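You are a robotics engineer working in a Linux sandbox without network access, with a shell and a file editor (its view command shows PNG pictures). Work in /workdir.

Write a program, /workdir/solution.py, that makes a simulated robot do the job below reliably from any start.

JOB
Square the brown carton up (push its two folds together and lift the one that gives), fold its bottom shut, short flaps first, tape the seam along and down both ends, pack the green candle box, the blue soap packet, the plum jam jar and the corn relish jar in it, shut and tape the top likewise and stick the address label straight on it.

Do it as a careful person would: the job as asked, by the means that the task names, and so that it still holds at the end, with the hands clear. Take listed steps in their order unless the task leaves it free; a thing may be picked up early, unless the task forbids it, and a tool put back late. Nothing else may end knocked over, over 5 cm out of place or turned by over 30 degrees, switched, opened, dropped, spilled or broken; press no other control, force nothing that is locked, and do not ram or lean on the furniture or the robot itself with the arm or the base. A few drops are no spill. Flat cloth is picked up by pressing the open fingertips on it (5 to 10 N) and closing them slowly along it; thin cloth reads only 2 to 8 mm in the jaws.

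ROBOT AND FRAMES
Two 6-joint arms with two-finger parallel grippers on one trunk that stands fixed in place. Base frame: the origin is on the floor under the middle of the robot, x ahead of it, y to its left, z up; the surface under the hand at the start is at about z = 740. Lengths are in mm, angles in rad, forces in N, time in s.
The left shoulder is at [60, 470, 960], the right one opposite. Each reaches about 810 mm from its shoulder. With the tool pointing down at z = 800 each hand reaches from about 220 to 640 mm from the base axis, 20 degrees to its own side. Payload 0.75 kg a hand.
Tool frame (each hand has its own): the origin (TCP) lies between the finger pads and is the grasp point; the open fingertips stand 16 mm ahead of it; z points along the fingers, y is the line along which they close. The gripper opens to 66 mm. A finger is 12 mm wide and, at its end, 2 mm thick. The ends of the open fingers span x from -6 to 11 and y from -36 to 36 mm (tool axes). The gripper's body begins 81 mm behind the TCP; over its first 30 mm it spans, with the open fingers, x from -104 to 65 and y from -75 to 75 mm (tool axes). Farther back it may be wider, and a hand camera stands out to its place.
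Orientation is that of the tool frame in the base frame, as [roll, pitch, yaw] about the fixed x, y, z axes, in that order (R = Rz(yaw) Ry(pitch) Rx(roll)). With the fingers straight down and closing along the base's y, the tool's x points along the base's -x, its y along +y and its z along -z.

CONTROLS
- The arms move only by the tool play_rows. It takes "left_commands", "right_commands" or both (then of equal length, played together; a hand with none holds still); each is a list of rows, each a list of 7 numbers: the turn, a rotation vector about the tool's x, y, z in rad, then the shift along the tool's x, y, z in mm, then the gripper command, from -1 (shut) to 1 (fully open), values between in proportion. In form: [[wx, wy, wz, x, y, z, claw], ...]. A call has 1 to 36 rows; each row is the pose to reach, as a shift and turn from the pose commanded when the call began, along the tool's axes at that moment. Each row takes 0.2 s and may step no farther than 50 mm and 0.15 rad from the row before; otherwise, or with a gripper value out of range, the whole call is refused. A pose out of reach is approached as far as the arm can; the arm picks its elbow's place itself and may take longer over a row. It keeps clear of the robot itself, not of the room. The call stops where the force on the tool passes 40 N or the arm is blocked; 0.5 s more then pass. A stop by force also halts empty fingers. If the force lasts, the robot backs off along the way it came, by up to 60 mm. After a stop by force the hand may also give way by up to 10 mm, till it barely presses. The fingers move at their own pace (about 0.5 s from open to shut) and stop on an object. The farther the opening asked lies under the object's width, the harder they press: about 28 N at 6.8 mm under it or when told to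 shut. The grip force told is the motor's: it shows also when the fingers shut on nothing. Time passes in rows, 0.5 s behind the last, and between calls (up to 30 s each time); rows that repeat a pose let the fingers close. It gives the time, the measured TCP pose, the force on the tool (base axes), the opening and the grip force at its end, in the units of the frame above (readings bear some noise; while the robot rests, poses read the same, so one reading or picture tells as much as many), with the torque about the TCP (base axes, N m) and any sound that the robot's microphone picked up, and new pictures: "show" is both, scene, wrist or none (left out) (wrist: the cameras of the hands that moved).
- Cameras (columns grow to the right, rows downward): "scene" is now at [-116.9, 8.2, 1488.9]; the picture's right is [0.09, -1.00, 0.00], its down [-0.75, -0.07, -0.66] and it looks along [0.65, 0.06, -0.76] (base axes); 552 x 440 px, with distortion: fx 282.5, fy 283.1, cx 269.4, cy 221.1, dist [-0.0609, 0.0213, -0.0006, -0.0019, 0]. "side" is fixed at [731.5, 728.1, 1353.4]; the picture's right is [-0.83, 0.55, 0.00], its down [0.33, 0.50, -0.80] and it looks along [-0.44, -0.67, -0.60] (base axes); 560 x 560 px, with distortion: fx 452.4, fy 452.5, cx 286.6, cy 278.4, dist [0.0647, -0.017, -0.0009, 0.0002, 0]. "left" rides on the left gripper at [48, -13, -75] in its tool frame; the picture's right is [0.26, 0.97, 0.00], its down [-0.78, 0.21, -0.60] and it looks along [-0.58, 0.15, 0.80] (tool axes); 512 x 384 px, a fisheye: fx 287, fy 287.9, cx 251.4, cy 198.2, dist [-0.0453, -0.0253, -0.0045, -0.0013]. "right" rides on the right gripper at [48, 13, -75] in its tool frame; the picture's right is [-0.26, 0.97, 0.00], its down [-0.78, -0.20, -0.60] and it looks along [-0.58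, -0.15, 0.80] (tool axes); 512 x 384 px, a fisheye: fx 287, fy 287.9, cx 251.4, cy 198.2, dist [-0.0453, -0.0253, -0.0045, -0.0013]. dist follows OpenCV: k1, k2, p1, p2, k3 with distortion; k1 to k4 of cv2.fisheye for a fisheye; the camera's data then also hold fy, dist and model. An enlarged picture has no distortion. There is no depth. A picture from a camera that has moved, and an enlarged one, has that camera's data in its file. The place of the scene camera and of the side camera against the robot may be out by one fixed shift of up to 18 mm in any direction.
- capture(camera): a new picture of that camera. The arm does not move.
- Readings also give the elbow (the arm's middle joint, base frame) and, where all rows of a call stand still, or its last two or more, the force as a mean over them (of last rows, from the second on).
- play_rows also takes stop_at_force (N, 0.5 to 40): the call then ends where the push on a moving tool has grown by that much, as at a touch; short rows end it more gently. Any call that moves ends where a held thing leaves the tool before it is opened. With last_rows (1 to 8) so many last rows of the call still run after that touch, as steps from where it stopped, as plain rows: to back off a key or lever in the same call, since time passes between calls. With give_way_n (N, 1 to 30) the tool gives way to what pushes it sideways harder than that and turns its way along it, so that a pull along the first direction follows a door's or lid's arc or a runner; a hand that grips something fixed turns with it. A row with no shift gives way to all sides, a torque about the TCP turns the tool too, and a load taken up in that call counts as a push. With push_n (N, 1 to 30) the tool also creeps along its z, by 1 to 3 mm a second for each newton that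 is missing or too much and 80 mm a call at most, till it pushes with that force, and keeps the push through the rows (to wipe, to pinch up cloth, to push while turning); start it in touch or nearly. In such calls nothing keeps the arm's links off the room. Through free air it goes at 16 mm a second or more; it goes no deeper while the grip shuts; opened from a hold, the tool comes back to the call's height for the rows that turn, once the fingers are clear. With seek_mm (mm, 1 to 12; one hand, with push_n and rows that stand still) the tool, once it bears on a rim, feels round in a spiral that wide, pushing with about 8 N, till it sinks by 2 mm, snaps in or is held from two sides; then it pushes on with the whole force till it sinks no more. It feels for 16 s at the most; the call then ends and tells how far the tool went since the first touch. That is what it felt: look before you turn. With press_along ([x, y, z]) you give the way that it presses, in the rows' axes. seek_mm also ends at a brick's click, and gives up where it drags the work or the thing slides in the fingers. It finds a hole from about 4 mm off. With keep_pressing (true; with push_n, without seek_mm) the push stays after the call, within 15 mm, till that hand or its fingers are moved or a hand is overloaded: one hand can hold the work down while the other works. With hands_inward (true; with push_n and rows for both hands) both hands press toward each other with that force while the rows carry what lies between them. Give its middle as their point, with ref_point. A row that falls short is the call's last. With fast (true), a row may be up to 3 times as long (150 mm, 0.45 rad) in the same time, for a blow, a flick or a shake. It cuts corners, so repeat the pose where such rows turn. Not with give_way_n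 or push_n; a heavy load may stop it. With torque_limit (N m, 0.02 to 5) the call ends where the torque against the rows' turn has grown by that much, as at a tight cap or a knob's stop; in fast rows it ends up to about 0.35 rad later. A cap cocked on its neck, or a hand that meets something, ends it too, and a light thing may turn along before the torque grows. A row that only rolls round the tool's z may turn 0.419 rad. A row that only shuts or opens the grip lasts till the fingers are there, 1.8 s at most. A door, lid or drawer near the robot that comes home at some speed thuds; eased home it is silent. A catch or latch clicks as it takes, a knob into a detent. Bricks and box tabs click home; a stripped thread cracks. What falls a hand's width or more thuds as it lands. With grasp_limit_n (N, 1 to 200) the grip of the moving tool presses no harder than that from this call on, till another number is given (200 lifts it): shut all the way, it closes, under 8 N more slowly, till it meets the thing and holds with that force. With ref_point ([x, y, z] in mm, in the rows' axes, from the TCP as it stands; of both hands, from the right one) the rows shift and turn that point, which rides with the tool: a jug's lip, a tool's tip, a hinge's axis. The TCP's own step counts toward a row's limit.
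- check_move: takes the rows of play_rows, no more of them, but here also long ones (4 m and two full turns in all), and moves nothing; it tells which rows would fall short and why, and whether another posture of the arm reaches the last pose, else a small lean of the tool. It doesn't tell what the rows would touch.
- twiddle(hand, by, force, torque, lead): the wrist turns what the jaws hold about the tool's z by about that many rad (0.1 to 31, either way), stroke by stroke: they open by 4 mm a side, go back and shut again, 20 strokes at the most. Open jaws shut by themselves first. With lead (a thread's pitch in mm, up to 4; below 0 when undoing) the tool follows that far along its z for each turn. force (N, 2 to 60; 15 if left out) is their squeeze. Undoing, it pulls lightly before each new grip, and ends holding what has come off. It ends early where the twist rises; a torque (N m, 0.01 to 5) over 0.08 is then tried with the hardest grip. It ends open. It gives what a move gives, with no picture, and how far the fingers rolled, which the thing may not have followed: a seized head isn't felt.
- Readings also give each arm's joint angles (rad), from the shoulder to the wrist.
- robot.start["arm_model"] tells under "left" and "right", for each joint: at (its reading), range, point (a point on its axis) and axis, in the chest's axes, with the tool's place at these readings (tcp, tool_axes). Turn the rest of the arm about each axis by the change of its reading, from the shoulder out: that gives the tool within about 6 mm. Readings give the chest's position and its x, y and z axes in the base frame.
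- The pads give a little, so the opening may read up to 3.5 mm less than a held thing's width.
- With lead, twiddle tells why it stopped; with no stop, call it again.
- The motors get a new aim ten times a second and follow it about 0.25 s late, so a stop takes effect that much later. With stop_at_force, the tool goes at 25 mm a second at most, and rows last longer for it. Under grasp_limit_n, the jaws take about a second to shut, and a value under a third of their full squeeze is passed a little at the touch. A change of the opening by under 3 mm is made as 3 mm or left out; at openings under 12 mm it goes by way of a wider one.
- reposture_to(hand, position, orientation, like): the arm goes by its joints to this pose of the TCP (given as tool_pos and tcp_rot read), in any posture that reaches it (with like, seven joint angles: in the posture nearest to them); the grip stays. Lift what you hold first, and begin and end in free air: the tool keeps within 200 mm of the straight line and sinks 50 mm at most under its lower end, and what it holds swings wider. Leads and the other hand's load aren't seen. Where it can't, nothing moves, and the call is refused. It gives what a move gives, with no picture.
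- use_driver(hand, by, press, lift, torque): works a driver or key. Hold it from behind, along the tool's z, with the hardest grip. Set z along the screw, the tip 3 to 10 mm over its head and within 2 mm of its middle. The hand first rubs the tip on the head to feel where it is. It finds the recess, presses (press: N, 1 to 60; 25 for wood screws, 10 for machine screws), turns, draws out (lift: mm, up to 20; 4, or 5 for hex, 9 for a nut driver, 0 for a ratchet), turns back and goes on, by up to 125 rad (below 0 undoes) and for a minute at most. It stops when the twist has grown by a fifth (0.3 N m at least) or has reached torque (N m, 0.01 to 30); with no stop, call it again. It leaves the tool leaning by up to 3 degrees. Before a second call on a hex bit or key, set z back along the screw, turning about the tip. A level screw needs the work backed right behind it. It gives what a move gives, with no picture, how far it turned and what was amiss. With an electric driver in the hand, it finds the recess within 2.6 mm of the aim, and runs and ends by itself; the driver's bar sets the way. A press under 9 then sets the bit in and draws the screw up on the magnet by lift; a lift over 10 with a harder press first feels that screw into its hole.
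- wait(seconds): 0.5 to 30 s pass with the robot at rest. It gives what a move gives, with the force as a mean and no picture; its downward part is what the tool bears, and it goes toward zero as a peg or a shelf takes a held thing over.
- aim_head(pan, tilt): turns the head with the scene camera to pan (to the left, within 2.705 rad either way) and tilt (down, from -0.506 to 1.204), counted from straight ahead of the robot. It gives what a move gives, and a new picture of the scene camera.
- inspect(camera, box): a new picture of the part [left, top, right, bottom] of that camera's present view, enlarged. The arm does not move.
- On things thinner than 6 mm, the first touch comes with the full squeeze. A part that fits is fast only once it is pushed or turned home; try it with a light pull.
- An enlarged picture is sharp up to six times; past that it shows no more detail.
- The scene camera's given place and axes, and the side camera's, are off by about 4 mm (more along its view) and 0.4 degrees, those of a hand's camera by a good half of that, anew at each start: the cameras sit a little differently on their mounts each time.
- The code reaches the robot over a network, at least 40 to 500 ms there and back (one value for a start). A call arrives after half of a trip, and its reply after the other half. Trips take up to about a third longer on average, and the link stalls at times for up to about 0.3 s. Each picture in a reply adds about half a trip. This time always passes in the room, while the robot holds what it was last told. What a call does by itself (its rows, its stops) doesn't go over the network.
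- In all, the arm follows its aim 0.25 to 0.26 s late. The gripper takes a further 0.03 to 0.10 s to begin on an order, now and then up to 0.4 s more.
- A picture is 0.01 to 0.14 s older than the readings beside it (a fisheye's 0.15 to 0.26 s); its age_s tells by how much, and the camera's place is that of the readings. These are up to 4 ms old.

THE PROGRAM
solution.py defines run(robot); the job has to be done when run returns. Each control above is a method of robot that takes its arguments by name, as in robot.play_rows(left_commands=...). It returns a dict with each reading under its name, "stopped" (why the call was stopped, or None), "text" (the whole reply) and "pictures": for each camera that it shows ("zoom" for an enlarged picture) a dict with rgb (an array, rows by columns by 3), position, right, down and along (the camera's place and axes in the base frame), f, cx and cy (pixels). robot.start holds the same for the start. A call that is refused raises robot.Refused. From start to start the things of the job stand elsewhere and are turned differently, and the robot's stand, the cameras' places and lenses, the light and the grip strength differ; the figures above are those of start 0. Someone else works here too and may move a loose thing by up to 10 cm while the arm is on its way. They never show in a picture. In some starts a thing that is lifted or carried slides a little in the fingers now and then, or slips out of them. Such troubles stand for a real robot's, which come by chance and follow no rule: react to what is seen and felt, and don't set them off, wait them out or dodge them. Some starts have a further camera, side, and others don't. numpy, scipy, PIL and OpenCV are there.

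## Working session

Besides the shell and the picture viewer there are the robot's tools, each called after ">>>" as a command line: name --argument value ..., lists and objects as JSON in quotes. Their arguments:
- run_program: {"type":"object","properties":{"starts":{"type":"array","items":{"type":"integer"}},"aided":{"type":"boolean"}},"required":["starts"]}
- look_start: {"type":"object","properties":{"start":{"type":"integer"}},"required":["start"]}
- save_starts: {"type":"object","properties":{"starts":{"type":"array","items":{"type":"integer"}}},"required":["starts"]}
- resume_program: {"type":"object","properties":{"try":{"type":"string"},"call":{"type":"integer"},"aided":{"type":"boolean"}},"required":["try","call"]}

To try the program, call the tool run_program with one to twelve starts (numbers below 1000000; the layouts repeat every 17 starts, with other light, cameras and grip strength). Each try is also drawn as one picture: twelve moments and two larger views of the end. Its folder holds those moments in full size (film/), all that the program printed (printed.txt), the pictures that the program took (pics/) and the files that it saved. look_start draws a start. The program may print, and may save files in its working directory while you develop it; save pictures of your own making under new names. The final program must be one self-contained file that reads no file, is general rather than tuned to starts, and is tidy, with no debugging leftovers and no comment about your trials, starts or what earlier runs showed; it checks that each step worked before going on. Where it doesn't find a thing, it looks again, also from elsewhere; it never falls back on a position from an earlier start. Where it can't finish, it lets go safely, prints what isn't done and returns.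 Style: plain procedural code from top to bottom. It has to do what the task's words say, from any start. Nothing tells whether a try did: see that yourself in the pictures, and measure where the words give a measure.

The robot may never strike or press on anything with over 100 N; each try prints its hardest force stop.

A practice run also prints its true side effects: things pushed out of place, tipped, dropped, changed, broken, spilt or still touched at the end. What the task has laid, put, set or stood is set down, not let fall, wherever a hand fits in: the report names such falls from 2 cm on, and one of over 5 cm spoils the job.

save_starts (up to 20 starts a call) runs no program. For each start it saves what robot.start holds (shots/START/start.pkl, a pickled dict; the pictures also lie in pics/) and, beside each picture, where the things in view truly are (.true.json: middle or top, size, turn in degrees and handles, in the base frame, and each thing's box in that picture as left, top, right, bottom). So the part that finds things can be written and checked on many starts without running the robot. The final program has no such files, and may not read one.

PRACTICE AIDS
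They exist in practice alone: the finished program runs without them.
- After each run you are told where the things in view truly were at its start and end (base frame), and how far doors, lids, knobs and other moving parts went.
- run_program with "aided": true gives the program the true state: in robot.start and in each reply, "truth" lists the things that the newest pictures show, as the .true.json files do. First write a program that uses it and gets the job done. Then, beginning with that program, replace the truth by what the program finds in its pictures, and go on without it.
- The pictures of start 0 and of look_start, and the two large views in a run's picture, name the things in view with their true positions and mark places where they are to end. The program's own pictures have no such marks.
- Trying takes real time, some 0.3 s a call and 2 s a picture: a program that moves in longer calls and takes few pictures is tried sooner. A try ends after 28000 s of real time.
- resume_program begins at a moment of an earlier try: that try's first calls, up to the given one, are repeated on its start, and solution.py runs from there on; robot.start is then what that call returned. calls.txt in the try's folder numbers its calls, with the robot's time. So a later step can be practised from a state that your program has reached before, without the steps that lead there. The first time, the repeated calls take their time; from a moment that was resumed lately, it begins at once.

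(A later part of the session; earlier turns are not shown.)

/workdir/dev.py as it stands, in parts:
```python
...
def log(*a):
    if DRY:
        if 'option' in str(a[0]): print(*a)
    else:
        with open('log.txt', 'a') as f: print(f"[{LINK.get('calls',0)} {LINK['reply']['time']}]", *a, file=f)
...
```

>>> run_program --starts '[271,257,266,265]' --aided true

```text
start 271: the program ran to its end; ended at 408 s after 242 calls; force stops 0; side effects: none; picture: runs/146_start271/film.png
truly, at the start (base frame, mm): brown carton middle [359.0, 124.0, 742.0], turned -88.0 degrees; green candle box middle [450.0, 439.0, 760.0], turned -88.0 degrees; brown carton inside top [315.0, 122.0, 828.0], turned -88.0 degrees; blue soap packet middle [396.0, 326.0, 755.0], turned 16.0 degrees; plum jam jar middle [299.0, 486.0, 773.0], turned -104.0 degrees; corn relish jar middle [288.0, 373.0, 773.0], turned 111.0 degrees; address label middle [448.0, -246.0, 815.0], turned -77.0 degrees; brown carton back bottom flap middle [272.0, -49.0, 752.0], turned to 0.0 degrees (shut 90.0, open 0.0); brown carton back wall middle [365.0, -46.0, 752.0], turned to 178.0 degrees (shut 90.0, open 0.0); brown carton front bottom flap middle [266.0, 121.0, 742.0], turned to 0.0 degrees (shut 90.0, open 0.0); brown carton left bottom flap middle [268.0, 156.0, 749.0], turned to 0.0 degrees (shut 90.0, open 0.0); brown carton left wall middle [358.0, 159.0, 749.0], turned to 2.0 degrees (shut 90.0, open 0.0); brown carton back top flap middle [459.0, -42.0, 752.0], turned to 0.0 degrees (shut 90.0, open 0.0); brown carton front top flap middle [453.0, 127.0, 742.0], turned to 0.0 degrees (shut 90.0, open 0.0); brown carton left top flap middle [448.0, 162.0, 749.0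], turned to 0.0 degrees (shut 90.0, open 0.0); red tape gun middle [585.0, 490.0, 769.0], turned -95.0 degrees
truly, at the end (base frame, mm): green candle box middle [393.0, 456.0, 760.0], turned -111.0 degrees; brown carton inside top [315.0, 122.0, 828.0], turned -88.0 degrees; blue soap packet middle [379.0, 318.0, 755.0], turned 30.0 degrees; plum jam jar middle [342.0, 455.0, 773.0], turned -146.0 degrees; corn relish jar middle [253.0, 385.0, 766.0], turned 26.0 degrees; address label middle [448.0, -246.0, 815.0], turned -77.0 degrees; red tape gun middle [577.0, 497.0, 769.0], turned -96.0 degrees
truly, parts that move: brown carton back bottom flap turns from 90 (shut) to 0 (open) degrees: 0 at the start, 0 to 0 on the way, 0 at the end; brown carton back wall turns from 90 (shut) to 0 (open) degrees: 178 at the start, 178 to 178 on the way, 178 at the end; brown carton front bottom flap turns from 90 (shut) to 0 (open) degrees: 0 at the start, 0 to 0 on the way, 0 at the end; brown carton left bottom flap turns from 90 (shut) to 0 (open) degrees: 0 at the start, 0 to 0 on the way, 0 at the end; brown carton left wall turns from 90 (shut) to 0 (open) degrees: 2 at the start, 2 to 2 on the way, 2 at the end; brown carton back top flap turns from 90 (shut) to 0 (open) degrees: 0 at the start, 0 to 0 on the way, 0 at the end; brown carton front top flap turns from 90 (shut) to 0 (open) degrees: 0 at the start, 0 to 0 on the way, 0 at the end; brown carton left top flap turns from 90 (shut) to 0 (open) degrees: 0 at the start, 0 to 0 on the way, 0 at the end
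done 405.5

start 257: the program ran to its end; ended at 749 s after 449 calls; force stops 1, the hardest at 65 N; side effects: none; picture: runs/146_start257/film.png
truly, at the start (base frame, mm): brown carton middle [426.0, 11.0, 742.0], turned -86.0 degrees; green candle box middle [463.0, 357.0, 760.0], turned -48.0 degrees; brown carton inside top [382.0, 7.0, 828.0], turned -86.0 degrees; blue soap packet middle [468.0, 209.0, 755.0], turned 14.0 degrees; plum jam jar middle [332.0, 316.0, 773.0], turned -75.0 degrees; corn relish jar middle [377.0, 233.0, 773.0], turned -95.0 degrees; address label middle [472.0, -403.0, 815.0], turned -129.0 degrees; brown carton back bottom flap middle [345.0, -166.0, 752.0], turned to 0.0 degrees (shut 90.0, open 0.0); brown carton front bottom flap middle [332.0, 4.0, 742.0], turned to 0.0 degrees (shut 90.0, open 0.0); brown carton left bottom flap middle [334.0, 39.0, 749.0], turned to 0.0 degrees (shut 90.0, open 0.0); brown carton back wall middle [439.0, -159.0, 752.0], turned to 178.0 degrees (shut 90.0, open 0.0); brown carton left wall middle [423.0, 46.0, 749.0], turned to 2.0 degrees (shut 90.0, open 0.0); brown carton back top flap middle [532.0, -152.0, 752.0], turned to 0.0 degrees (shut 90.0, open 0.0); brown carton front top flap middle [520.0, 17.0, 742.0], turned to 0.0 degrees (shut 90.0, open 0.0); brown carton left top flap middle [513.0, 52.0, 749.0], turned to 0.0 degrees (shut 90.0, open 0.0)
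truly, at the end (base frame, mm): brown carton middle [426.0, 11.0, 742.0], turned -86.0 degrees; green candle box middle [386.0, 382.0, 760.0], turned -75.0 degrees; brown carton inside top [382.0, 7.0, 828.0], turned -86.0 degrees; blue soap packet middle [468.0, 209.0, 755.0], turned 14.0 degrees; plum jam jar middle [341.0, 374.0, 773.0], turned -71.0 degrees; corn relish jar middle [317.0, 217.0, 773.0], turned 15.0 degrees; address label middle [472.0, -403.0, 815.0], turned -129.0 degrees; label feeder middle [493.0, -419.0, 777.0], turned -129.0 degrees
truly, parts that move: brown carton back bottom flap turns from 90 (shut) to 0 (open) degrees: 0 at the start, 0 to 0 on the way, 0 at the end; brown carton front bottom flap turns from 90 (shut) to 0 (open) degrees: 0 at the start, 0 to 0 on the way, 0 at the end; brown carton left bottom flap turns from 90 (shut) to 0 (open) degrees: 0 at the start, 0 to 0 on the way, 0 at the end; brown carton back wall turns from 90 (shut) to 0 (open) degrees: 178 at the start, 178 to 178 on the way, 178 at the end; brown carton left wall turns from 90 (shut) to 0 (open) degrees: 2 at the start, 2 to 2 on the way, 2 at the end; brown carton back top flap turns from 90 (shut) to 0 (open) degrees: 0 at the start, 0 to 0 on the way, 0 at the end; brown carton front top flap turns from 90 (shut) to 0 (open) degrees: 0 at the start, 0 to 0 on the way, 0 at the end; brown carton left top flap turns from 90 (shut) to 0 (open) degrees: 0 at the start, 0 to 0 on the way, 0 at the end
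stopped in row 4 (left hand): the force on the tool passed its limit at 65 N (the readings are from after the stop); the commanded pose is now the measured one
done 746.4

start 266: the program ran to its end; ended at 385 s after 233 calls; force stops 0; side effects: none; picture: runs/146_start266/film.png
truly, at the start (base frame, mm): brown carton middle [322.0, 52.0, 742.0], turned -80.0 degrees; green candle box middle [359.0, 437.0, 760.0], turned -92.0 degrees; brown carton inside top [278.0, 45.0, 828.0], turned -80.0 degrees; blue soap packet middle [363.0, 340.0, 755.0], turned -1.0 degrees; plum jam jar middle [282.0, 440.0, 773.0], turned -179.0 degrees; corn relish jar middle [273.0, 312.0, 773.0], turned -25.0 degrees; address label middle [407.0, -308.0, 815.0], turned -123.0 degrees; brown carton front bottom flap middle [229.0, 37.0, 742.0], turned to 0.0 degrees (shut 90.0, open 0.0); brown carton left wall middle [316.0, 87.0, 749.0], turned to 2.0 degrees (shut 90.0, open 0.0); brown carton left bottom flap middle [227.0, 72.0, 749.0], turned to 0.0 degrees (shut 90.0, open 0.0); brown carton back wall middle [351.0, -115.0, 752.0], turned to 178.0 degrees (shut 90.0, open 0.0); brown carton back bottom flap middle [258.0, -131.0, 752.0], turned to 0.0 degrees (shut 90.0, open 0.0); red tape gun middle [517.0, 445.0, 769.0], turned -100.0 degrees; brown carton right wall middle [356.0, -150.0, 745.0], turned to 2.0 degrees (shut 90.0, open 0.0); brown carton right bottom flap middle [268.0, -165.0, 745.0], turned to -0.0 degrees (shut 90.0, open 0.0); brown carton front top flap middle [414.0, 68.0, 742.0], turned to 0.0 degrees (shut 90.0, open 0.0)
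truly, at the end (base frame, mm): green candle box middle [364.0, 434.0, 760.0], turned -92.0 degrees; brown carton inside top [278.0, 45.0, 828.0], turned -80.0 degrees; blue soap packet middle [357.0, 340.0, 755.0], turned -7.0 degrees; plum jam jar middle [351.0, 556.0, 773.0], turned -3.0 degrees; corn relish jar middle [278.0, 313.0, 766.0], turned -71.0 degrees; address label middle [407.0, -308.0, 815.0], turned -123.0 degrees; red tape gun middle [509.0, 426.0, 767.0], turned 66.0 degrees; label feeder middle [429.0, -322.0, 777.0], turned -123.0 degrees
truly, parts that move: brown carton front bottom flap turns from 90 (shut) to 0 (open) degrees: 0 at the start, 0 to 0 on the way, 0 at the end; brown carton left wall turns from 90 (shut) to 0 (open) degrees: 2 at the start, 2 to 2 on the way, 2 at the end; brown carton left bottom flap turns from 90 (shut) to 0 (open) degrees: 0 at the start, 0 to 0 on the way, 0 at the end; brown carton back wall turns from 90 (shut) to 0 (open) degrees: 178 at the start, 178 to 178 on the way, 178 at the end; brown carton back bottom flap turns from 90 (shut) to 0 (open) degrees: 0 at the start, 0 to 0 on the way, 0 at the end; brown carton right wall turns from 90 (shut) to 0 (open) degrees: 2 at the start, 2 to 2 on the way, 2 at the end; brown carton right bottom flap turns from 90 (shut) to 0 (open) degrees: -0 at the start, -0 to -0 on the way, -0 at the end; brown carton front top flap turns from 90 (shut) to 0 (open) degrees: 0 at the start, 0 to 0 on the way, 0 at the end
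done 382.4

start 265: the program ran to its end; ended at 391 s after 195 calls; force stops 0; side effects: farm jam on the floor; picture: runs/146_start265/film.png
truly, at the start (base frame, mm): brown carton middle [458.0, -57.0, 742.0], turned -93.0 degrees; green candle box middle [422.0, 253.0, 760.0], turned -20.0 degrees; brown carton inside top [413.0, -55.0, 828.0], turned -93.0 degrees; blue soap packet middle [459.0, 398.0, 755.0], turned 127.0 degrees; plum jam jar middle [347.0, 357.0, 773.0], turned 126.0 degrees; corn relish jar middle [340.0, 148.0, 773.0], turned -83.0 degrees; address label middle [463.0, -422.0, 815.0], turned -121.0 degrees; brown carton left bottom flap middle [369.0, -18.0, 749.0], turned to 0.0 degrees (shut 90.0, open 0.0); brown carton front bottom flap middle [364.0, -53.0, 742.0], turned to 0.0 degrees (shut 90.0, open 0.0); brown carton back bottom flap middle [356.0, -222.0, 752.0], turned to 0.0 degrees (shut 90.0, open 0.0); brown carton left wall middle [459.0, -22.0, 749.0], turned to 2.0 degrees (shut 90.0, open 0.0); brown carton right bottom flap middle [359.0, -258.0, 745.0], turned to -0.0 degrees (shut 90.0, open 0.0); brown carton back wall middle [450.0, -226.0, 752.0], turned to 178.0 degrees (shut 90.0, open 0.0); red tape gun middle [620.0, 272.0, 769.0], turned -94.0 degrees; brown carton right wall middle [449.0, -262.0, 745.0], turned to 2.0 degrees (shut 90.0, open 0.0); brown carton left top flap middle [549.0, -25.0, 749.0], turned to 0.0 degrees (shut 90.0, open 0.0)
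truly, at the end (base frame, mm): green candle box middle [370.0, 270.0, 760.0], turned -6.0 degrees; brown carton inside top [413.0, -55.0, 828.0], turned -93.0 degrees; blue soap packet middle [397.0, 418.0, 755.0], turned 153.0 degrees; plum jam jar middle [459.0, 79.0, 26.0], turned 43.0 degrees; corn relish jar middle [332.0, 149.0, 766.0], turned -29.0 degrees; address label middle [463.0, -422.0, 815.0], turned -121.0 degrees; label feeder middle [485.0, -435.0, 777.0], turned -121.0 degrees; red tape gun middle [480.0, 439.0, 769.0], turned -93.0 degrees; brown carton right bottom flap middle [359.0, -258.0, 745.0], turned to -0.0 degrees (shut 90.0, open 0.0)
truly, parts that move: brown carton left bottom flap turns from 90 (shut) to 0 (open) degrees: 0 at the start, 0 to 0 on the way, 0 at the end; brown carton front bottom flap turns from 90 (shut) to 0 (open) degrees: 0 at the start, 0 to 0 on the way, 0 at the end; brown carton back bottom flap turns from 90 (shut) to 0 (open) degrees: 0 at the start, 0 to 0 on the way, 0 at the end; brown carton left wall turns from 90 (shut) to 0 (open) degrees: 2 at the start, 2 to 2 on the way, 2 at the end; brown carton right bottom flap turns from 90 (shut) to 0 (open) degrees: -0 at the start, -0 to -0 on the way, -0 at the end; brown carton back wall turns from 90 (shut) to 0 (open) degrees: 178 at the start, 178 to 178 on the way, 178 at the end; brown carton right wall turns from 90 (shut) to 0 (open) degrees: 2 at the start, 2 to 2 on the way, 2 at the end; brown carton left top flap turns from 90 (shut) to 0 (open) degrees: 0 at the start, 0 to 0 on the way, 0 at the end
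done 387.6
```

```bash
cd /workdir; cat > tmp/fl.sh <<'EOF'
for d in runs/$1_*$2; do echo "##### $d"; awk '/== tip|== flip/{f=1} f' $d/log.txt | grep -v "option [0-9]\|\] gun l\|saw \(candle\|soap\)" | awk '/as (usual|fallen)/{a=$0; sub(/.*as /,"",a); next} /saw /{ if(a!=""){sub(/err.*/,""); print $0, a}; a=""; next} {print}' | sed "s/'centre': //; s/'foot_top_z'/z/; s/'handles.*}//; s/\.0//g; s/'//g; s/  */ /g" | cut -c1-150; done
EOF
bash tmp/fl.sh 146
```

```text
##### runs/146_start257
[47 102.6] == tip plum jam jar
[66 136.1] == mend plum jam jar
[67 136.1] saw jam [334. 309. -0.] m 0.30 usual {[335, 312, 766], yaw: -29, tilt: 90}
[67 136.1] saw jam [335. 317. 61.] m 0.61 fallen {[335, 312, 766], yaw: -29, tilt: 90}
[71 143.5] saw jam [340. 325. -0.] m 0.24 usual {[335, 312, 766], yaw: -29, tilt: 90}
[71 143.5] top 07399899
[71 143.5] saw jam [337. 318. 61.] m 0.52 fallen {[335, 312, 766], yaw: -29, tilt: 90}
[71 143.5] ends 0.9966684 0.36569968
[72 143.5] saw jam [335. 317. 60.] m 0.61 fallen {[335, 312, 766], yaw: -29, tilt: 90}
[72 143.5] option: room [ 0 60 0] 0
[75 149.5] saw jam [333. 315. 60.] m 0.54 fallen {[335, 312, 766], yaw: -29, tilt: 90}
[83 159.3] true plum jam jar {[333, 373, 850], yaw: -30, tilt: 90, z: [813, 886], tcp [334.3 380.7 852.3]
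[98 171.5] true plum jam jar {[336, 371, 766], yaw: -29, tilt: 90, z: [729, 803], tcp [336.4 378.5 768.4]
[102 178] saw jam [335. 368. -0.] m 0.18 usual {[335, 372, 766], yaw: -29, tilt: 90}
[102 178] saw jam [335. 377. 62.] m 0.43 fallen {[335, 372, 766], yaw: -29, tilt: 90}
[106 185.1] saw jam [340. 384. 0.] m 0.22 usual {[335, 372, 766], yaw: -29, tilt: 90}
[106 185.1] top 07569989
[106 185.1] saw jam [336. 378. 60.] m 0.57 fallen {[335, 372, 766], yaw: -29, tilt: 90}
[106 185.1] ends 0.99561864 0.5331428
[107 185.1] saw jam [335. 377. 60.] m 0.47 fallen {[335, 372, 766], yaw: -29, tilt: 90}
[107 185.1] option: room [0 0 0] 0
[111 195.5] saw jam [335. 378. 61.] m 0.70 fallen {[335, 372, 766], yaw: -29, tilt: 90}
[117 204.4] true plum jam jar {[340, 375, 802], yaw: -71, tilt: 1, z: [769, 836], tcp [339.1 377.5 801.9]
[127 211.8] true plum jam jar {[341, 374, 774], yaw: -71, tilt: 1, z: [740, 808], tcp [339.2 376.3 773.4]
[131 220.6] saw jam [340. 379. -0.] m 0.53 usual {[341, 374, 773], yaw: -71, tilt: 0}
[135 227.6] saw jam [343. 379. -0.] m 0.88 usual {[341, 374, 773], yaw: -71, tilt: 0}
[135 227.6] top 1
[145 242.8] == tip corn relish jar
[166 281.2] == mend corn relish jar
[167 281.2] saw relish [378. 244. -0.] m 0.28 usual {[381, 226, 765], yaw: -140, tilt: 90}
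[167 281.2] saw relish [377. 233. -47.] m 0.61 fallen {[381, 226, 765], yaw: -140, tilt: 90}
[171 289.9] saw relish [380. 228. 0.] m 0.39 usual {[381, 226, 765], yaw: -140, tilt: 90}
[171 289.9] top 0.21879797
[171 289.9] saw relish [379. 232. -47.] m 0.56 fallen {[381, 226, 765], yaw: -140, tilt: 90}
[171 289.9] ends 0.40262428 0.62519854
[172 289.9] saw relish [381. 230. 134.] m 0.60 fallen {[381, 226, 765], yaw: -140, tilt: 90}
[172 289.9] option: room [-70 0 0] 120
[175 296] saw relish [381. 229. 130.] m 0.45 fallen {[381, 226, 765], yaw: -140, tilt: 90}
[181 307] true corn relish jar {[310, 216, 849], yaw: -23, tilt: 89, z: [818, 880], tcp [313.8 227.9 854.2]
[196 318.9] true corn relish jar {[310, 215, 766], yaw: -23, tilt: 89, z: [735, 797], tcp [313.1 226.6 770.7]
[200 328.7] saw relish [309. 208. -0.] m 0.17 usual {[310, 216, 766], yaw: -20, tilt: 90}
[200 328.7] saw relish [310. 218. 69.] m 0.67 fallen {[310, 216, 766], yaw: -20, tilt: 90}
[204 338.3] saw relish [308. 230. 0.] m 0.31 usual {[310, 216, 766], yaw: -20, tilt: 90}
[204 338.3] top 0.28793463
[204 338.3] saw relish [314. 220. 72.] m 0.50 fallen {[310, 216, 766], yaw: -20, tilt: 90}
[204 338.3] ends 0.8152802 02387502
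[205 338.3] saw relish [310. 219. 73.] m 0.69 fallen {[310, 216, 766], yaw: -20, tilt: 90}
[205 338.3] option: room [0 0 0] -120
[208 346.7] saw relish [311. 216. 73.] m 0.46 fallen {[310, 216, 766], yaw: -20, tilt: 90}
[213 356.9] true corn relish jar {[315, 209, 851], yaw: -138, tilt: 90, z: [818, 883], tcp [313.4 217.4 855.5]
[228 369.1] true corn relish jar {[316, 208, 767], yaw: -138, tilt: 90, z: [735, 799], tcp [314.1 216.2 771.7]
[232 376.9] saw relish [315. 230. -0.] m 0.36 usual {[320, 214, 766], yaw: 41, tilt: 90}
[236 385.9] saw relish [322. 214. -0.] m 0.34 usual {[320, 214, 766], yaw: 41, tilt: 90}
[236 385.9] top 0.26817814
[236 385.9] saw relish [319. 217. -43.] m 0.56 fallen {[320, 214, 766], yaw: 41, tilt: 90}
[236 385.9] ends 0.44350967 0.11372247
[237 385.9] saw relish [316. 219. -41.] m 0.71 fallen {[320, 214, 766], yaw: 41, tilt: 90}
[237 385.9] option: room [0 0 0] 0
[240 393.1] saw relish [317. 222. -46.] m 0.44 fallen {[320, 214, 766], yaw: 41, tilt: 90}
[246 404.5] true corn relish jar {[316, 217, 805], yaw: 14, tilt: 1, z: [770, 839], tcp [316.4 222.5 798.2]
[256 411.9] true corn relish jar {[315, 217, 776], yaw: 13, tilt: 2, z: [742, 811], tcp [315.5 221.9 770.2]
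[261 423.8] saw relish [314. 220. 0.] m 0.72 usual {[315, 216, 773], yaw: 13, tilt: 0}
[265 432.5] saw relish [317. 221. -0.] m 0.81 usual {[315, 216, 773], yaw: 13, tilt: 0}
[265 432.5] top 1
[275 449.1] ===== test_gun()
[275 449.1] == flip
[297 490.5] true red tape gun {[487, 369, 942], yaw: -82, tilt: 84, z: [786, 1098], tcp [ 467.1 399.9 1069.9]
[300 499.8] true red tape gun {[459, 403, 943], yaw: 103, tilt: 84, z: [786, 1100], tcp [ 484.8 392.4 1071.1]
[302 502.6] true red tape gun {[469, 399, 887], yaw: -54, tilt: 108, z: [728, 1046], tcp [ 465.2 436.1 1014.7]
[304 508.2] true red tape gun {[454, 424, 802], yaw: -67, tilt: 163, z: [727, 877], tcp [422.4 545.2 782.9]
[308 517] saw tape [ 452. 418. -235.] m 0.24 usual {[460, 424, 780], yaw: -67, tilt: 153}
[308 517] saw tape [451. 425. -69.] m 0.40 fallen {[460, 424, 780], yaw: -67, tilt: 153}
[312 523.3] saw tape [395. 383. -8.] m 08 usual {[460, 424, 780], yaw: -67, tilt: 153}
[312 523.3] top 0.9678841
[312 523.3] saw tape [462. 422. -69.] m 0.24 fallen {[460, 424, 780], yaw: -67, tilt: 153}
[313 523.3] saw tape [ 452. 419. -236.] m 0.31 usual {[460, 424, 780], yaw: -67, tilt: 153}
[317 529.7] saw tape [385. 382. 5.] m 0.14 usual {[460, 424, 780], yaw: -67, tilt: 153}
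[317 529.7] top 0.33333334
[317 529.7] saw tape [392. 384. 21.] m 08 fallen {[460, 424, 780], yaw: -67, tilt: 153}
[318 529.7] saw tape [ 452. 420. -236.] m 0.37 usual {[460, 424, 780], yaw: -67, tilt: 153}
[322 536] saw tape [385. 381. 4.] m 0.12 usual {[460, 424, 780], yaw: -67, tilt: 153}
[322 536] top 0.33114263
[322 536] saw tape [394. 384. 17.] m 08 fallen {[460, 424, 780], yaw: -67, tilt: 153}
[326 541] saw tape [434. 389. -11.] m 0.19 usual {[460, 424, 780], yaw: -67, tilt: 153}
[326 541] saw tape [463. 422. -68.] m 0.25 fallen {[460, 424, 780], yaw: -67, tilt: 153}
[330 546] saw tape [402. 381. -11.] m 0.10 usual {[460, 424, 780], yaw: -67, tilt: 153}
[330 546] saw tape [466. 420. -67.] m 0.23 fallen {[460, 424, 780], yaw: -67, tilt: 153}
[330 546] TROUBLE the red tape gun is not to be seen flip_gun:2844 turn_gun_over:1790 leave_gun:1751 look_at_goods:1155 look_how_it_lies:1150
[336 554.4] == mend
[337 554.4] saw tape [ 451. 418. -235.] m 0.27 usual {[460, 424, 780], yaw: -67, tilt: 153}
[337 554.4] saw tape [451. 425. -69.] m 0.40 fallen {[460, 424, 780], yaw: -67, tilt: 153}
[341 560.7] saw tape [385. 380. 5.] m 0.13 usual {[460, 424, 780], yaw: -67, tilt: 153}
[341 560.7] top 0.9567718
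[341 560.7] saw tape [462. 422. -70.] m 0.24 fallen {[460, 424, 780], yaw: -67, tilt: 153}
[342 560.7] saw tape [ 452. 420. -236.] m 0.30 usual {[460, 424, 780], yaw: -67, tilt: 153}
[346 567.1] saw tape [ 442. 415. -106.] m 09 usual {[460, 424, 780], yaw: -67, tilt: 153}
[346 567.1] top 0.33004585
[346 567.1] saw tape [393. 378. 21.] m 0.10 fallen {[460, 424, 780], yaw: -67, tilt: 153}
[347 567.1] saw tape [485. 438. -69.] m 0.38 usual {[460, 424, 780], yaw: -67, tilt: 153}
[351 574] saw tape [395. 386. -15.] m 0.11 usual {[460, 424, 780], yaw: -67, tilt: 153}
[351 574] top 07111908
[351 574] saw tape [459. 423. -66.] m 0.35 fallen {[460, 424, 780], yaw: -67, tilt: 153}
[351 574] ends 0.625 0.40759692
[352 574] saw tape [465. 429. -62.] m 0.50 fallen {[460, 424, 780], yaw: -67, tilt: 153}
[355 579.4] saw tape [460. 414. -67.] m 0.26 fallen {[460, 424, 780], yaw: -67, tilt: 153}
[357 583.7] saw tape [465. 428. -62.] m 0.52 fallen {[460, 424, 780], yaw: -67, tilt: 153}
[360 589.1] saw tape [460. 414. -67.] m 0.27 fallen {[460, 424, 780], yaw: -67, tilt: 153}
[369 601] saw tape [474. 429. -58.] m 0.52 fallen {[467, 424, 779], yaw: -62, tilt: 156}
[372 606] saw tape [480. 427. -54.] m 0.13 fallen {[467, 424, 779], yaw: -62, tilt: 156}
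[374 609.8] saw tape [474. 429. -58.] m 0.51 fallen {[467, 424, 779], yaw: -62, tilt: 156}
[377 614.8] saw tape [480. 427. -54.] m 0.13 fallen {[467, 424, 779], yaw: -62, tilt: 156}
[384 624.8] saw tape [476. 422. -64.] m 0.42 fallen {[477, 423, 767], yaw: -66, tilt: 176}
[387 630.2] saw tape [483. 417. -65.] m 0.53 fallen {[477, 423, 767], yaw: -66, tilt: 176}
[390 632] !! [stopped in row 4 (left hand): the force on the tool passed its limit at 65 N (the readings are from after the stop); the commanded pose 
[393 638.7] saw tape [494. 426. -66.] m 0.51 fallen {[489, 423, 767], yaw: -71, tilt: 176}
[396 644.2] saw tape [482. 459. -71.] m 0.45 fallen {[493, 424, 768], yaw: -72, tilt: 174}
[398 648.4] saw tape [499. 429. -66.] m 0.47 fallen {[493, 425, 767], yaw: -72, tilt: 175}
[401 654.1] saw tape [486. 460. -72.] m 0.44 fallen {[495, 426, 767], yaw: -72, tilt: 175}
[410 669.2] saw tape [475. 428. -84.] m 0.31 fallen {[486, 431, 767], yaw: -81, tilt: 175}
[413 674.8] saw tape [490. 434. -81.] m 0.87 fallen {[489, 432, 768], yaw: -82, tilt: 174}
[421 688.6] true red tape gun {[501, 356, 945], yaw: -82, tilt: 100, z: [789, 1102], tcp [ 516.1 387.1 1069.2]
[424 698.7] true red tape gun {[485, 404, 942], yaw: 100, tilt: 101, z: [785, 1099], tcp [ 472.7 387.9 1066.2]
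[426 701.4] true red tape gun {[483, 397, 889], yaw: -92, tilt: 74, z: [731, 1047], tcp [ 466.6 438.5 1012.7]
[428 707] true red tape gun {[480, 446, 771], yaw: -83, tilt: 4, z: [733, 810], tcp [446.7 562.2 770. ]
[432 716.3] saw tape [481. 448. -83.] m 0.65 usual {[478, 447, 769], yaw: -83, tilt: 0}
[436 722.6] saw tape [481. 449. -82.] m 0.76 usual {[478, 447, 769], yaw: -83, tilt: 0}
[436 722.6] top 1
[448 746.4] ===== end
##### runs/146_start265
[47 111.8] == tip plum jam jar
[65 151] == mend plum jam jar
[66 151] saw jam [329. 319. -0.] m 0.37 usual {[332, 329, 766], yaw: 151, tilt: 90}
[70 160.1] saw jam [327. 323. 0.] m 0.37 usual {[332, 329, 766], yaw: 151, tilt: 90}
[70 160.1] top 0.49746403
[70 160.1] saw jam [331. 328. 59.] m 0.73 fallen {[332, 329, 766], yaw: 151, tilt: 90}
[70 160.1] ends 1 0.6098581
[71 160.1] saw jam [330. 326. 60.] m 0.84 fallen {[332, 329, 766], yaw: 151, tilt: 90}
[71 160.1] option: room [0 0 0] 0
[74 165.9] saw jam [329. 327. 60.] m 0.76 fallen {[332, 329, 766], yaw: 151, tilt: 90}
[79 172.2] !! [stopped in row 6 (left hand): the held thing left the tool; the commanded pose is now the measured one]
[81 177.9] true plum jam jar {[337, 332, 765], yaw: 151, tilt: 90, z: [735, 796], tcp [334.8 317.1 807.6]
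[85 181.7] true plum jam jar {[255, 367, 761], yaw: -32, tilt: 72, z: [717, 805], tcp [338.4 321.2 805.7]
[86 181.7] !! [heard: thud, thud]
[90 195.2] saw jam [362. 573. 0.] m 00 usual {[459, 79, 26], yaw: 43, tilt: 90}
[90 195.2] saw jam [447. 394. -48.] m 00 fallen {[459, 79, 26], yaw: 43, tilt: 90}
[91 195.2] saw jam [599. 272. 0.] m 05 usual {[459, 79, 26], yaw: 43, tilt: 90}
[91 195.2] saw jam [448. 394. -48.] m 00 fallen {[459, 79, 26], yaw: 43, tilt: 90}
[92 195.2] saw jam [441. 380. 0.] m 00 usual {[459, 79, 26], yaw: 43, tilt: 90}
[92 195.2] saw jam [455. 391. -48.] m 00 fallen {[459, 79, 26], yaw: 43, tilt: 90}
[96 204.5] saw jam [443. 396. 0.] m 00 usual {[459, 79, 26], yaw: 43, tilt: 90}
[96 204.5] saw jam [451. 395. -48.] m 00 fallen {[459, 79, 26], yaw: 43, tilt: 90}
[100 211.8] saw jam [441. 403. 0.] m 00 usual {[459, 79, 26], yaw: 43, tilt: 90}
[100 211.8] saw jam [449. 402. -64.] m 00 fallen {[459, 79, 26], yaw: 43, tilt: 90}
[100 211.8] TROUBLE the plum jam jar is not to be seen mend:2840 take:2233 stand_jar_up:2226 look_at_goods:1155 look_how_it_lies:1150
[106 221.7] == tip corn relish jar
[126 264] == mend corn relish jar
[127 264] saw relish [328. 135. 0.] m 0.22 usual {[332, 149, 766], yaw: -29, tilt: 90}
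[127 264] saw relish [328. 143. 59.] m 0.87 fallen {[332, 149, 766], yaw: -29, tilt: 90}
[131 275.5] saw relish [316. 163. -0.] m 0.31 usual {[332, 149, 766], yaw: -29, tilt: 90}
[131 275.5] top 010620117
[131 275.5] saw relish [328. 148. 62.] m 0.50 fallen {[332, 149, 766], yaw: -29, tilt: 90}
[131 275.5] ends 038507935 0.39189613
[132 275.5] saw jam [329. 144. 60.] m 00 fallen {[459, 79, 26], yaw: 43, tilt: 90}
[132 275.5] saw relish [331. 147. 238.] m 0.73 fallen {[332, 149, 766], yaw: -29, tilt: 90}
[133 275.5] saw jam [452. 386. 140.] m 00 fallen {[459, 79, 26], yaw: 43, tilt: 90}
[134 275.5] saw jam [331. 145. 60.] m 00 fallen {[459, 79, 26], yaw: 43, tilt: 90}
[138 285.3] saw jam [454. 393. 124.] m 00 fallen {[459, 79, 26], yaw: 43, tilt: 90}
[142 293.4] saw jam [329. 147. 60.] m 00 fallen {[459, 79, 26], yaw: 43, tilt: 90}
[142 293.4] TROUBLE the plum jam jar is not to be seen mend:2840 look_at_goods:1160 look_for:1119
[148 303.4] ===== test_gun()
[148 303.4] == flip
[161 334.3] saw jam [323. 148. 0.] m 00 usual {[459, 79, 26], yaw: 43, tilt: 90}
[161 334.3] saw jam [333. 145. 64.] m 00 fallen {[459, 79, 26], yaw: 43, tilt: 90}
[162 334.3] saw jam [321. 154. 0.] m 00 usual {[459, 79, 26], yaw: 43, tilt: 90}
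[162 334.3] saw jam [335. 145. 64.] m 00 fallen {[459, 79, 26], yaw: 43, tilt: 90}
[163 334.3] saw jam [328. 154. 0.] m 00 usual {[459, 79, 26], yaw: 43, tilt: 90}
[163 334.3] saw jam [328. 150. 48.] m 00 fallen {[459, 79, 26], yaw: 43, tilt: 90}
[167 343.7] saw jam [344. 271. 0.] m 00 usual {[459, 79, 26], yaw: 43, tilt: 90}
[167 343.7] saw jam [350. 266. -16.] m 00 fallen {[459, 79, 26], yaw: 43, tilt: 90}
[171 350.9] saw jam [ 528. -427. 0.] m 00 usual {[459, 79, 26], yaw: 43, tilt: 90}
[171 350.9] saw jam [393. 420. -32.] m 00 fallen {[459, 79, 26], yaw: 43, tilt: 90}
[171 350.9] TROUBLE the plum jam jar is not to be seen flip_gun:2844 slide_gun:1765 leave_gun:1751 look_at_goods:1155 look_how_it_lies:1150
[177 361] == mend
[178 361] saw jam [323. 148. 0.] m 00 usual {[459, 79, 26], yaw: 43, tilt: 90}
[178 361] saw jam [328. 144. 48.] m 00 fallen {[459, 79, 26], yaw: 43, tilt: 90}
[179 361] saw jam [321. 154. 0.] m 00 usual {[459, 79, 26], yaw: 43, tilt: 90}
[179 361] saw jam [335. 145. 64.] m 00 fallen {[459, 79, 26], yaw: 43, tilt: 90}
[180 361] saw jam [328. 146. 0.] m 00 usual {[459, 79, 26], yaw: 43, tilt: 90}
[180 361] saw jam [338. 151. 48.] m 00 fallen {[459, 79, 26], yaw: 43, tilt: 90}
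[184 370.3] saw jam [339. 272. 0.] m 00 usual {[459, 79, 26], yaw: 43, tilt: 90}
[184 370.3] saw jam [330. 461. 48.] m 00 fallen {[459, 79, 26], yaw: 43, tilt: 90}
[188 377.7] saw jam [ 528. -426. 0.] m 00 usual {[459, 79, 26], yaw: 43, tilt: 90}
[188 377.7] saw jam [393. 420. -32.] m 00 fallen {[459, 79, 26], yaw: 43, tilt: 90}
[188 377.7] TROUBLE the plum jam jar is not to be seen check_gun:2654 look_at_goods:1155 look_how_it_lies:1150
[194 387.6] ===== end
##### runs/146_start266
[47 96.7] == tip plum jam jar
[66 131.4] == mend plum jam jar
[67 131.4] saw jam [272. 436. 0.] m 0.60 usual {[281, 441, 766], yaw: 149, tilt: 90}
[71 137.2] saw jam [277. 437. -0.] m 0.40 usual {[281, 441, 766], yaw: 149, tilt: 90}
[71 137.2] top 08678184
[71 137.2] saw jam [281. 443. 59.] m 0.69 fallen {[281, 441, 766], yaw: 149, tilt: 90}
[71 137.2] ends 0.91917086 06735799
[72 137.2] saw jam [276. 443. 59.] m 0.79 fallen {[281, 441, 766], yaw: 149, tilt: 90}
[72 137.2] option: room [ 70 120 0] 0
[75 144.9] saw jam [282. 444. 60.] m 0.69 fallen {[281, 441, 766], yaw: 149, tilt: 90}
[83 156.1] true plum jam jar {[348, 560, 849], yaw: 149, tilt: 90, z: [812, 885], tcp [350.1 564.1 854. ]
[98 167.8] true plum jam jar {[350, 558, 766], yaw: 149, tilt: 90, z: [729, 802], tcp [352. 562.6 770.7]
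[102 174.3] saw jam [341. 554. 0.] m 0.63 usual {[350, 558, 766], yaw: 149, tilt: 90}
[106 180.2] saw jam [351. 562. -0.] m 0.40 usual {[350, 558, 766], yaw: 149, tilt: 90}
[106 180.2] top 0.2708167
[106 180.2] saw jam [350. 558. 59.] m 0.87 fallen {[350, 558, 766], yaw: 149, tilt: 90}
[106 180.2] ends 0.552087 0.2847172
[107 180.2] saw jam [346. 561. 58.] m 0.78 fallen {[350, 558, 766], yaw: 149, tilt: 90}
[107 180.2] option: room [0 0 0] 0
[110 185.5] saw jam [350. 559. 59.] m 0.74 fallen {[350, 558, 766], yaw: 149, tilt: 90}
[118 199.1] true plum jam jar {[349, 556, 796], yaw: -4, tilt: 1, z: [762, 830], tcp [348.6 557.9 798.2]
[128 206.7] true plum jam jar {[351, 558, 774], yaw: -3, tilt: 1, z: [740, 808], tcp [350.6 559.4 776.3]
[133 218.6] saw jam [345. 560. -0.] m 0.54 usual {[351, 558, 773], yaw: -3, tilt: 0}
[137 224.5] saw jam [351. 559. -0.] m 0.88 usual {[351, 558, 773], yaw: -3, tilt: 0}
[137 224.5] top 1
[147 238.7] == tip corn relish jar
[166 274.5] == mend corn relish jar
[167 274.5] saw relish [269. 306. -0.] m 0.33 usual {[278, 313, 766], yaw: -71, tilt: 90}
[171 282.9] saw relish [284. 317. 0.] m 0.26 usual {[278, 313, 766], yaw: -71, tilt: 90}
[171 282.9] top 054186523
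[171 282.9] saw relish [273. 309. 22.] m 0.47 fallen {[278, 313, 766], yaw: -71, tilt: 90}
[171 282.9] ends 0.2817023 0.31093958
[172 282.9] saw relish [274. 316. 199.] m 0.72 fallen {[278, 313, 766], yaw: -71, tilt: 90}
[172 282.9] TROUBLE there is no room to stand the corn relish jar up mend:2840 take:2233 stand_jar_up:2216 roomy_place:2206
[178 294.4] ===== test_gun()
[178 294.4] == flip
[190 314.4] saw relish [274. 315. 198.] m 0.73 fallen {[278, 313, 766], yaw: -71, tilt: 90}
[198 330.4] true red tape gun {[466, 371, 937], yaw: -106, tilt: 82, z: [780, 1094], tcp [ 456. 405.2 1066.6]
[200 333.5] true red tape gun {[518, 454, 940], yaw: -113, tilt: 82, z: [783, 1096], tcp [ 513. 489. 1069.2]
[202 336.2] true red tape gun {[520, 447, 893], yaw: 73, tilt: 102, z: [736, 1050], tcp [ 498.7 439.2 1024.1]
[204 341.8] true red tape gun {[513, 424, 767], yaw: 70, tilt: 176, z: [728, 807], tcp [455.4 321.8 775.6]
[208 350.7] saw tape [ 669. 862. -217.] m 0.15 usual {[508, 425, 768], yaw: 69, tilt: 174}
[208 350.7] saw tape [511. 437. 67.] m 0.56 fallen {[508, 425, 768], yaw: 69, tilt: 174}
[212 358.1] saw tape [ 526. 557. -249.] m 0.13 usual {[508, 425, 767], yaw: 69, tilt: 175}
[212 358.1] top 0.18830667
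[212 358.1] saw tape [511. 430. 66.] m 0.57 fallen {[508, 425, 767], yaw: 69, tilt: 175}
[212 358.1] ends 0 07597255
[213 358.1] saw tape [ 580. 860. -196.] m 0.26 fallen {[506, 425, 767], yaw: 69, tilt: 175}
[213 358.1] saw relish [274. 315. 201.] m 0.66 fallen {[278, 313, 766], yaw: -71, tilt: 90}
[214 358.1] saw tape [ 373. 855. -194.] m 0.31 fallen {[507, 425, 767], yaw: 69, tilt: 176}
[214 358.1] == mend
[215 358.1] saw tape [ 239. 845. -189.] m 0.19 fallen {[506, 425, 767], yaw: 69, tilt: 174}
[215 358.1] saw relish [274. 315. 198.] m 0.70 fallen {[278, 313, 766], yaw: -71, tilt: 90}
[216 358.1] saw tape [350. 774. -11.] m 0.21 fallen {[506, 425, 767], yaw: 69, tilt: 174}
[217 358.1] saw tape [506. 432. 66.] m 0.60 fallen {[507, 424, 767], yaw: 69, tilt: 176}
[220 364.9] saw tape [509. 442. 69.] m 0.59 fallen {[504, 425, 767], yaw: 68, tilt: 175}
[225 373.6] saw tape [ 565. 861. -195.] m 0.26 fallen {[509, 426, 767], yaw: 66, tilt: 176}
[225 373.6] saw relish [274. 315. 200.] m 0.74 fallen {[278, 313, 766], yaw: -71, tilt: 90}
[226 373.6] saw tape [ 380. 854. -192.] m 0.32 fallen {[509, 426, 767], yaw: 66, tilt: 176}
[226 373.6] TROUBLE the left hand cannot get at its work check_gun:2655 straighten_gun:1800 slide_gun:1764 grip:1730 approach:541 choose:2733 choose:4
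[232 382.4] ===== end
##### runs/146_start271
[48 101.2] == tip plum jam jar
[75 158.1] == mend plum jam jar
[76 158.1] saw jam [275. 447. -0.] m 0.35 usual {[278, 461, 766], yaw: 153, tilt: 90}
[80 164] saw jam [290. 462. -0.] m 0.34 usual {[278, 461, 766], yaw: 153, tilt: 90}
[80 164] top 0.39925048
[80 164] saw jam [286. 456. 63.] m 0.70 fallen {[278, 461, 766], yaw: 153, tilt: 90}
[80 164] ends 0.8975272 0
[81 164] saw jam [275. 455. 63.] m 0.66 fallen {[278, 461, 766], yaw: 153, tilt: 90}
[87 170.4] option: room [70 0 0] 0
[90 175.1] saw jam [286. 453. 63.] m 0.65 fallen {[278, 461, 766], yaw: 153, tilt: 90}
[95 183] true plum jam jar {[351, 460, 850], yaw: 153, tilt: 91, z: [813, 887], tcp [357.9 456.8 853.2]
[110 195.2] true plum jam jar {[349, 459, 766], yaw: 154, tilt: 90, z: [729, 803], tcp [357.5 456.3 768.9]
[114 202] saw jam [351. 444. 0.] m 0.41 usual {[352, 458, 766], yaw: 154, tilt: 90}
[118 208.3] saw jam [363. 455. 0.] m 0.31 usual {[352, 458, 766], yaw: 154, tilt: 90}
[118 208.3] top 0.18268232
[118 208.3] saw jam [357. 448. 63.] m 0.55 fallen {[352, 458, 766], yaw: 154, tilt: 90}
[118 208.3] ends 0.43402386 0
[119 208.3] saw jam [350. 453. 66.] m 0.74 fallen {[352, 458, 766], yaw: 154, tilt: 90}
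[119 208.3] option: room [0 0 0] 0
[123 219] saw jam [356. 448. 68.] m 0.49 fallen {[352, 458, 766], yaw: 154, tilt: 90}
[130 228.9] true plum jam jar {[351, 454, 805], yaw: -147, tilt: 5, z: [769, 841], tcp [357.2 449.2 800.5]
[140 236.4] true plum jam jar {[352, 453, 776], yaw: -148, tilt: 5, z: [739, 812], tcp [358.4 448.5 771.3]
[144 244.7] saw jam [348. 449. -0.] m 0.55 usual {[351, 454, 773], yaw: -148, tilt: 0}
[148 251.1] saw jam [357. 448. 0.] m 0.89 usual {[351, 454, 773], yaw: -148, tilt: 0}
[148 251.1] top 1
[158 266.8] == tip corn relish jar
[173 289.7] TROUBLE the corn relish jar is not to be seen tip_jar:2837 grip:1730 approach:543 <lambda>:1730 look_from_hand:1171 look_at_goods:1160 loo
[179 298.3] == mend corn relish jar
[180 298.3] saw relish [227. 374. 0.] m 0.32 usual {[253, 385, 766], yaw: 26, tilt: 90}
[184 304.9] saw relish [256. 394. 0.] m 0.32 usual {[253, 385, 766], yaw: 26, tilt: 90}
[184 304.9] top 0.31254002
[184 304.9] saw relish [254. 378. -81.] m 0.40 fallen {[253, 385, 766], yaw: 26, tilt: 90}
[184 304.9] ends 0.19763573 0.88105774
[185 304.9] saw relish [252. 379. 111.] m 0.53 fallen {[253, 385, 766], yaw: 26, tilt: 90}
[185 304.9] TROUBLE there is no room to stand the corn relish jar up mend:2840 take:2233 stand_jar_up:2216 roomy_place:2206
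[191 316.4] ===== test_gun()
[191 316.4] == flip
[203 338.9] saw relish [252. 378. 112.] m 0.60 fallen {[253, 385, 766], yaw: 26, tilt: 90}
[211 348.4] !! [stopped in row 7 (left hand): the held thing left the tool; the commanded pose is now the measured one]
[213 357.2] true red tape gun {[477, 493, 769], yaw: -94, tilt: 0, z: [740, 798], tcp [ 464.7 443.9 1076.2]
[215 359.6] true red tape gun {[477, 493, 769], yaw: -94, tilt: 0, z: [740, 798], tcp [ 507.5 528.6 1074.8]
[217 362.3] true red tape gun {[477, 493, 769], yaw: -94, tilt: 0, z: [740, 798], tcp [ 496.7 480.1 1000.9]
[219 367.9] true red tape gun {[477, 494, 769], yaw: -95, tilt: 0, z: [740, 798], tcp [466. 362.5 768.9]
[223 377.2] saw tape [ 472. 490. -105.] m 0.74 usual {[473, 498, 769], yaw: -104, tilt: 0}
[227 383.2] saw tape [ 483. 484. -103.] m 0.78 usual {[473, 498, 769], yaw: -104, tilt: 0}
[227 383.2] top 1
[228 383.2] saw relish [252. 379. 111.] m 0.60 fallen {[253, 385, 766], yaw: 26, tilt: 90}
[228 383.2] == mend
[229 383.2] saw relish [252. 378. 110.] m 0.63 fallen {[253, 385, 766], yaw: 26, tilt: 90}
[241 405.5] saw relish [241. 375. 85.] m 0.30 fallen {[253, 385, 766], yaw: 26, tilt: 90}
[241 405.5] ===== end
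```

```bash
cd /workdir && ls && wc -l core.py model.py sight.py look1.py work*.py dev.py exp.py && cat final.py
```

```text
core.py
dev.py
dry.py
dry_more.py
exp.py
fallback_101.py
fallback_120.py
fallback_124.py
fallback_132.py
final.py
final_137.py
final_145.py
final_solution.py
lib2.py
look1.py
mk.py
model.py
old
pics
runs
shots
sight.py
solution.py
stages.txt
start0
tmp
vis.py
work1.py
work2.py
work3.py
work4.py
work5.py
   571 core.py
    58 model.py
   264 sight.py
   300 look1.py
   477 work1.py
   379 work2.py
   344 work3.py
   152 work4.py
   148 work5.py
   126 dev.py
    33 exp.py
  2852 total
"""final.py : writes final_solution.py (and with 'go', solution.py) without the development code"""
import re,glob,ast,sys,builtins
src=''.join(open(f).read() for f in ['core.py','model.py','sight.py','look1.py']+sorted(glob.glob('work?.py')))
DEV={'log','note','peek','check','log_trouble','saw_carton','saw_thing','saw_held','see_roller','see_goods','see_label','fault'}
isdev=lambda n:isinstance(n,ast.Expr) and isinstance(n.value,ast.Call) and getattr(n.value.func,'id',0) in DEV
lines=src.split('\n'); cuts=[]
for n in ast.walk(ast.parse(src)):
    if isinstance(n,ast.If) and not n.orelse and all(map(isdev,n.body)): cuts.append(n)
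for n in ast.walk(ast.parse(src)):
    if isdev(n) and not any(c.lineno<=n.lineno<=c.end_lineno for c in cuts if isinstance(c,ast.If)): cuts.append(n)
for n in sorted(cuts,key=lambda n:(-n.lineno,-n.col_offset)):
    a,b=lines[n.lineno-1][:n.col_offset],lines[n.end_lineno-1][n.end_col_offset:]
    new=a.rstrip('; ')+b if a.strip() else a+b.lstrip('; ')
    lines[n.lineno-1:n.end_lineno]=[new] if new.strip() else []
s='\n'.join(lines)
for a,b in ((" and (push('right', u) > 4 or DRY)"," and push('right', u) > 4"),(" or (DRY and way > 36)",""),(" or DRY",""),(" and not DRY",""),(" 'rgb': rgb,","")): s=s.replace(a,b)
s=re.sub(r' or \(DRY and [^)]*\)','',s)
T=ast.parse(s)
stored={n.id for n in ast.walk(T) if isinstance(n,ast.Name) and not isinstance(n.ctx,ast.Load)}|{n.name for n in ast.walk(T) if isinstance(n,(ast.FunctionDef,ast.ClassDef,ast.ExceptHandler))}|{n.arg for n in ast.walk(T) if isinstance(n,ast.arg)}|{'np','cv2','Rotation'}|set(dir(builtins))
used={n.id for n in ast.walk(T) if isinstance(n,ast.Name) and isinstance(n.ctx,ast.Load)}
print('undefined',used-stored); print('unused',{n for n in stored-used-set(dir(builtins)) if n and n!='_'})
print('long',[i+1 for i,l in enumerate(s.split('\n')) if len(l)>124],'lines',s.count('\n'),'semicolons',[i+1 for i,l in enumerate(s.split('\n')) if '); ' in l and '"""' not in l])
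open('final_solution.py','w').write(s)
if 'go' in sys.argv: open('solution.py','w').write(s)
class Strip(ast.NodeTransformer):
    def visit_Expr(s,n): return None if isdev(n) else s.generic_visit(n)
    def visit_If(s,n):
        s.generic_visit(n); return n if n.body else None
    def visit_BoolOp(s,n):
        s.generic_visit(n); D=lambda v:isinstance(v,ast.Name) and v.id=='DRY'
        if isinstance(n.op,ast.And):
            if any(map(D,n.values)): return ast.Name('DRY',ast.Load())
            n.values=[v for v in n.values if not (isinstance(v,ast.UnaryOp) and D(v.operand))]
        else: n.values=[v for v in n.values if not D(v)]
        return n if len(n.values)>1 else n.values[0]
import difflib
print('differs from source:',[l.strip()[:150] for l in difflib.unified_diff(ast.unparse(Strip().visit(ast.parse(src))).split('\n'),ast.unparse(T).split('\n'),n=0)][2:])
```

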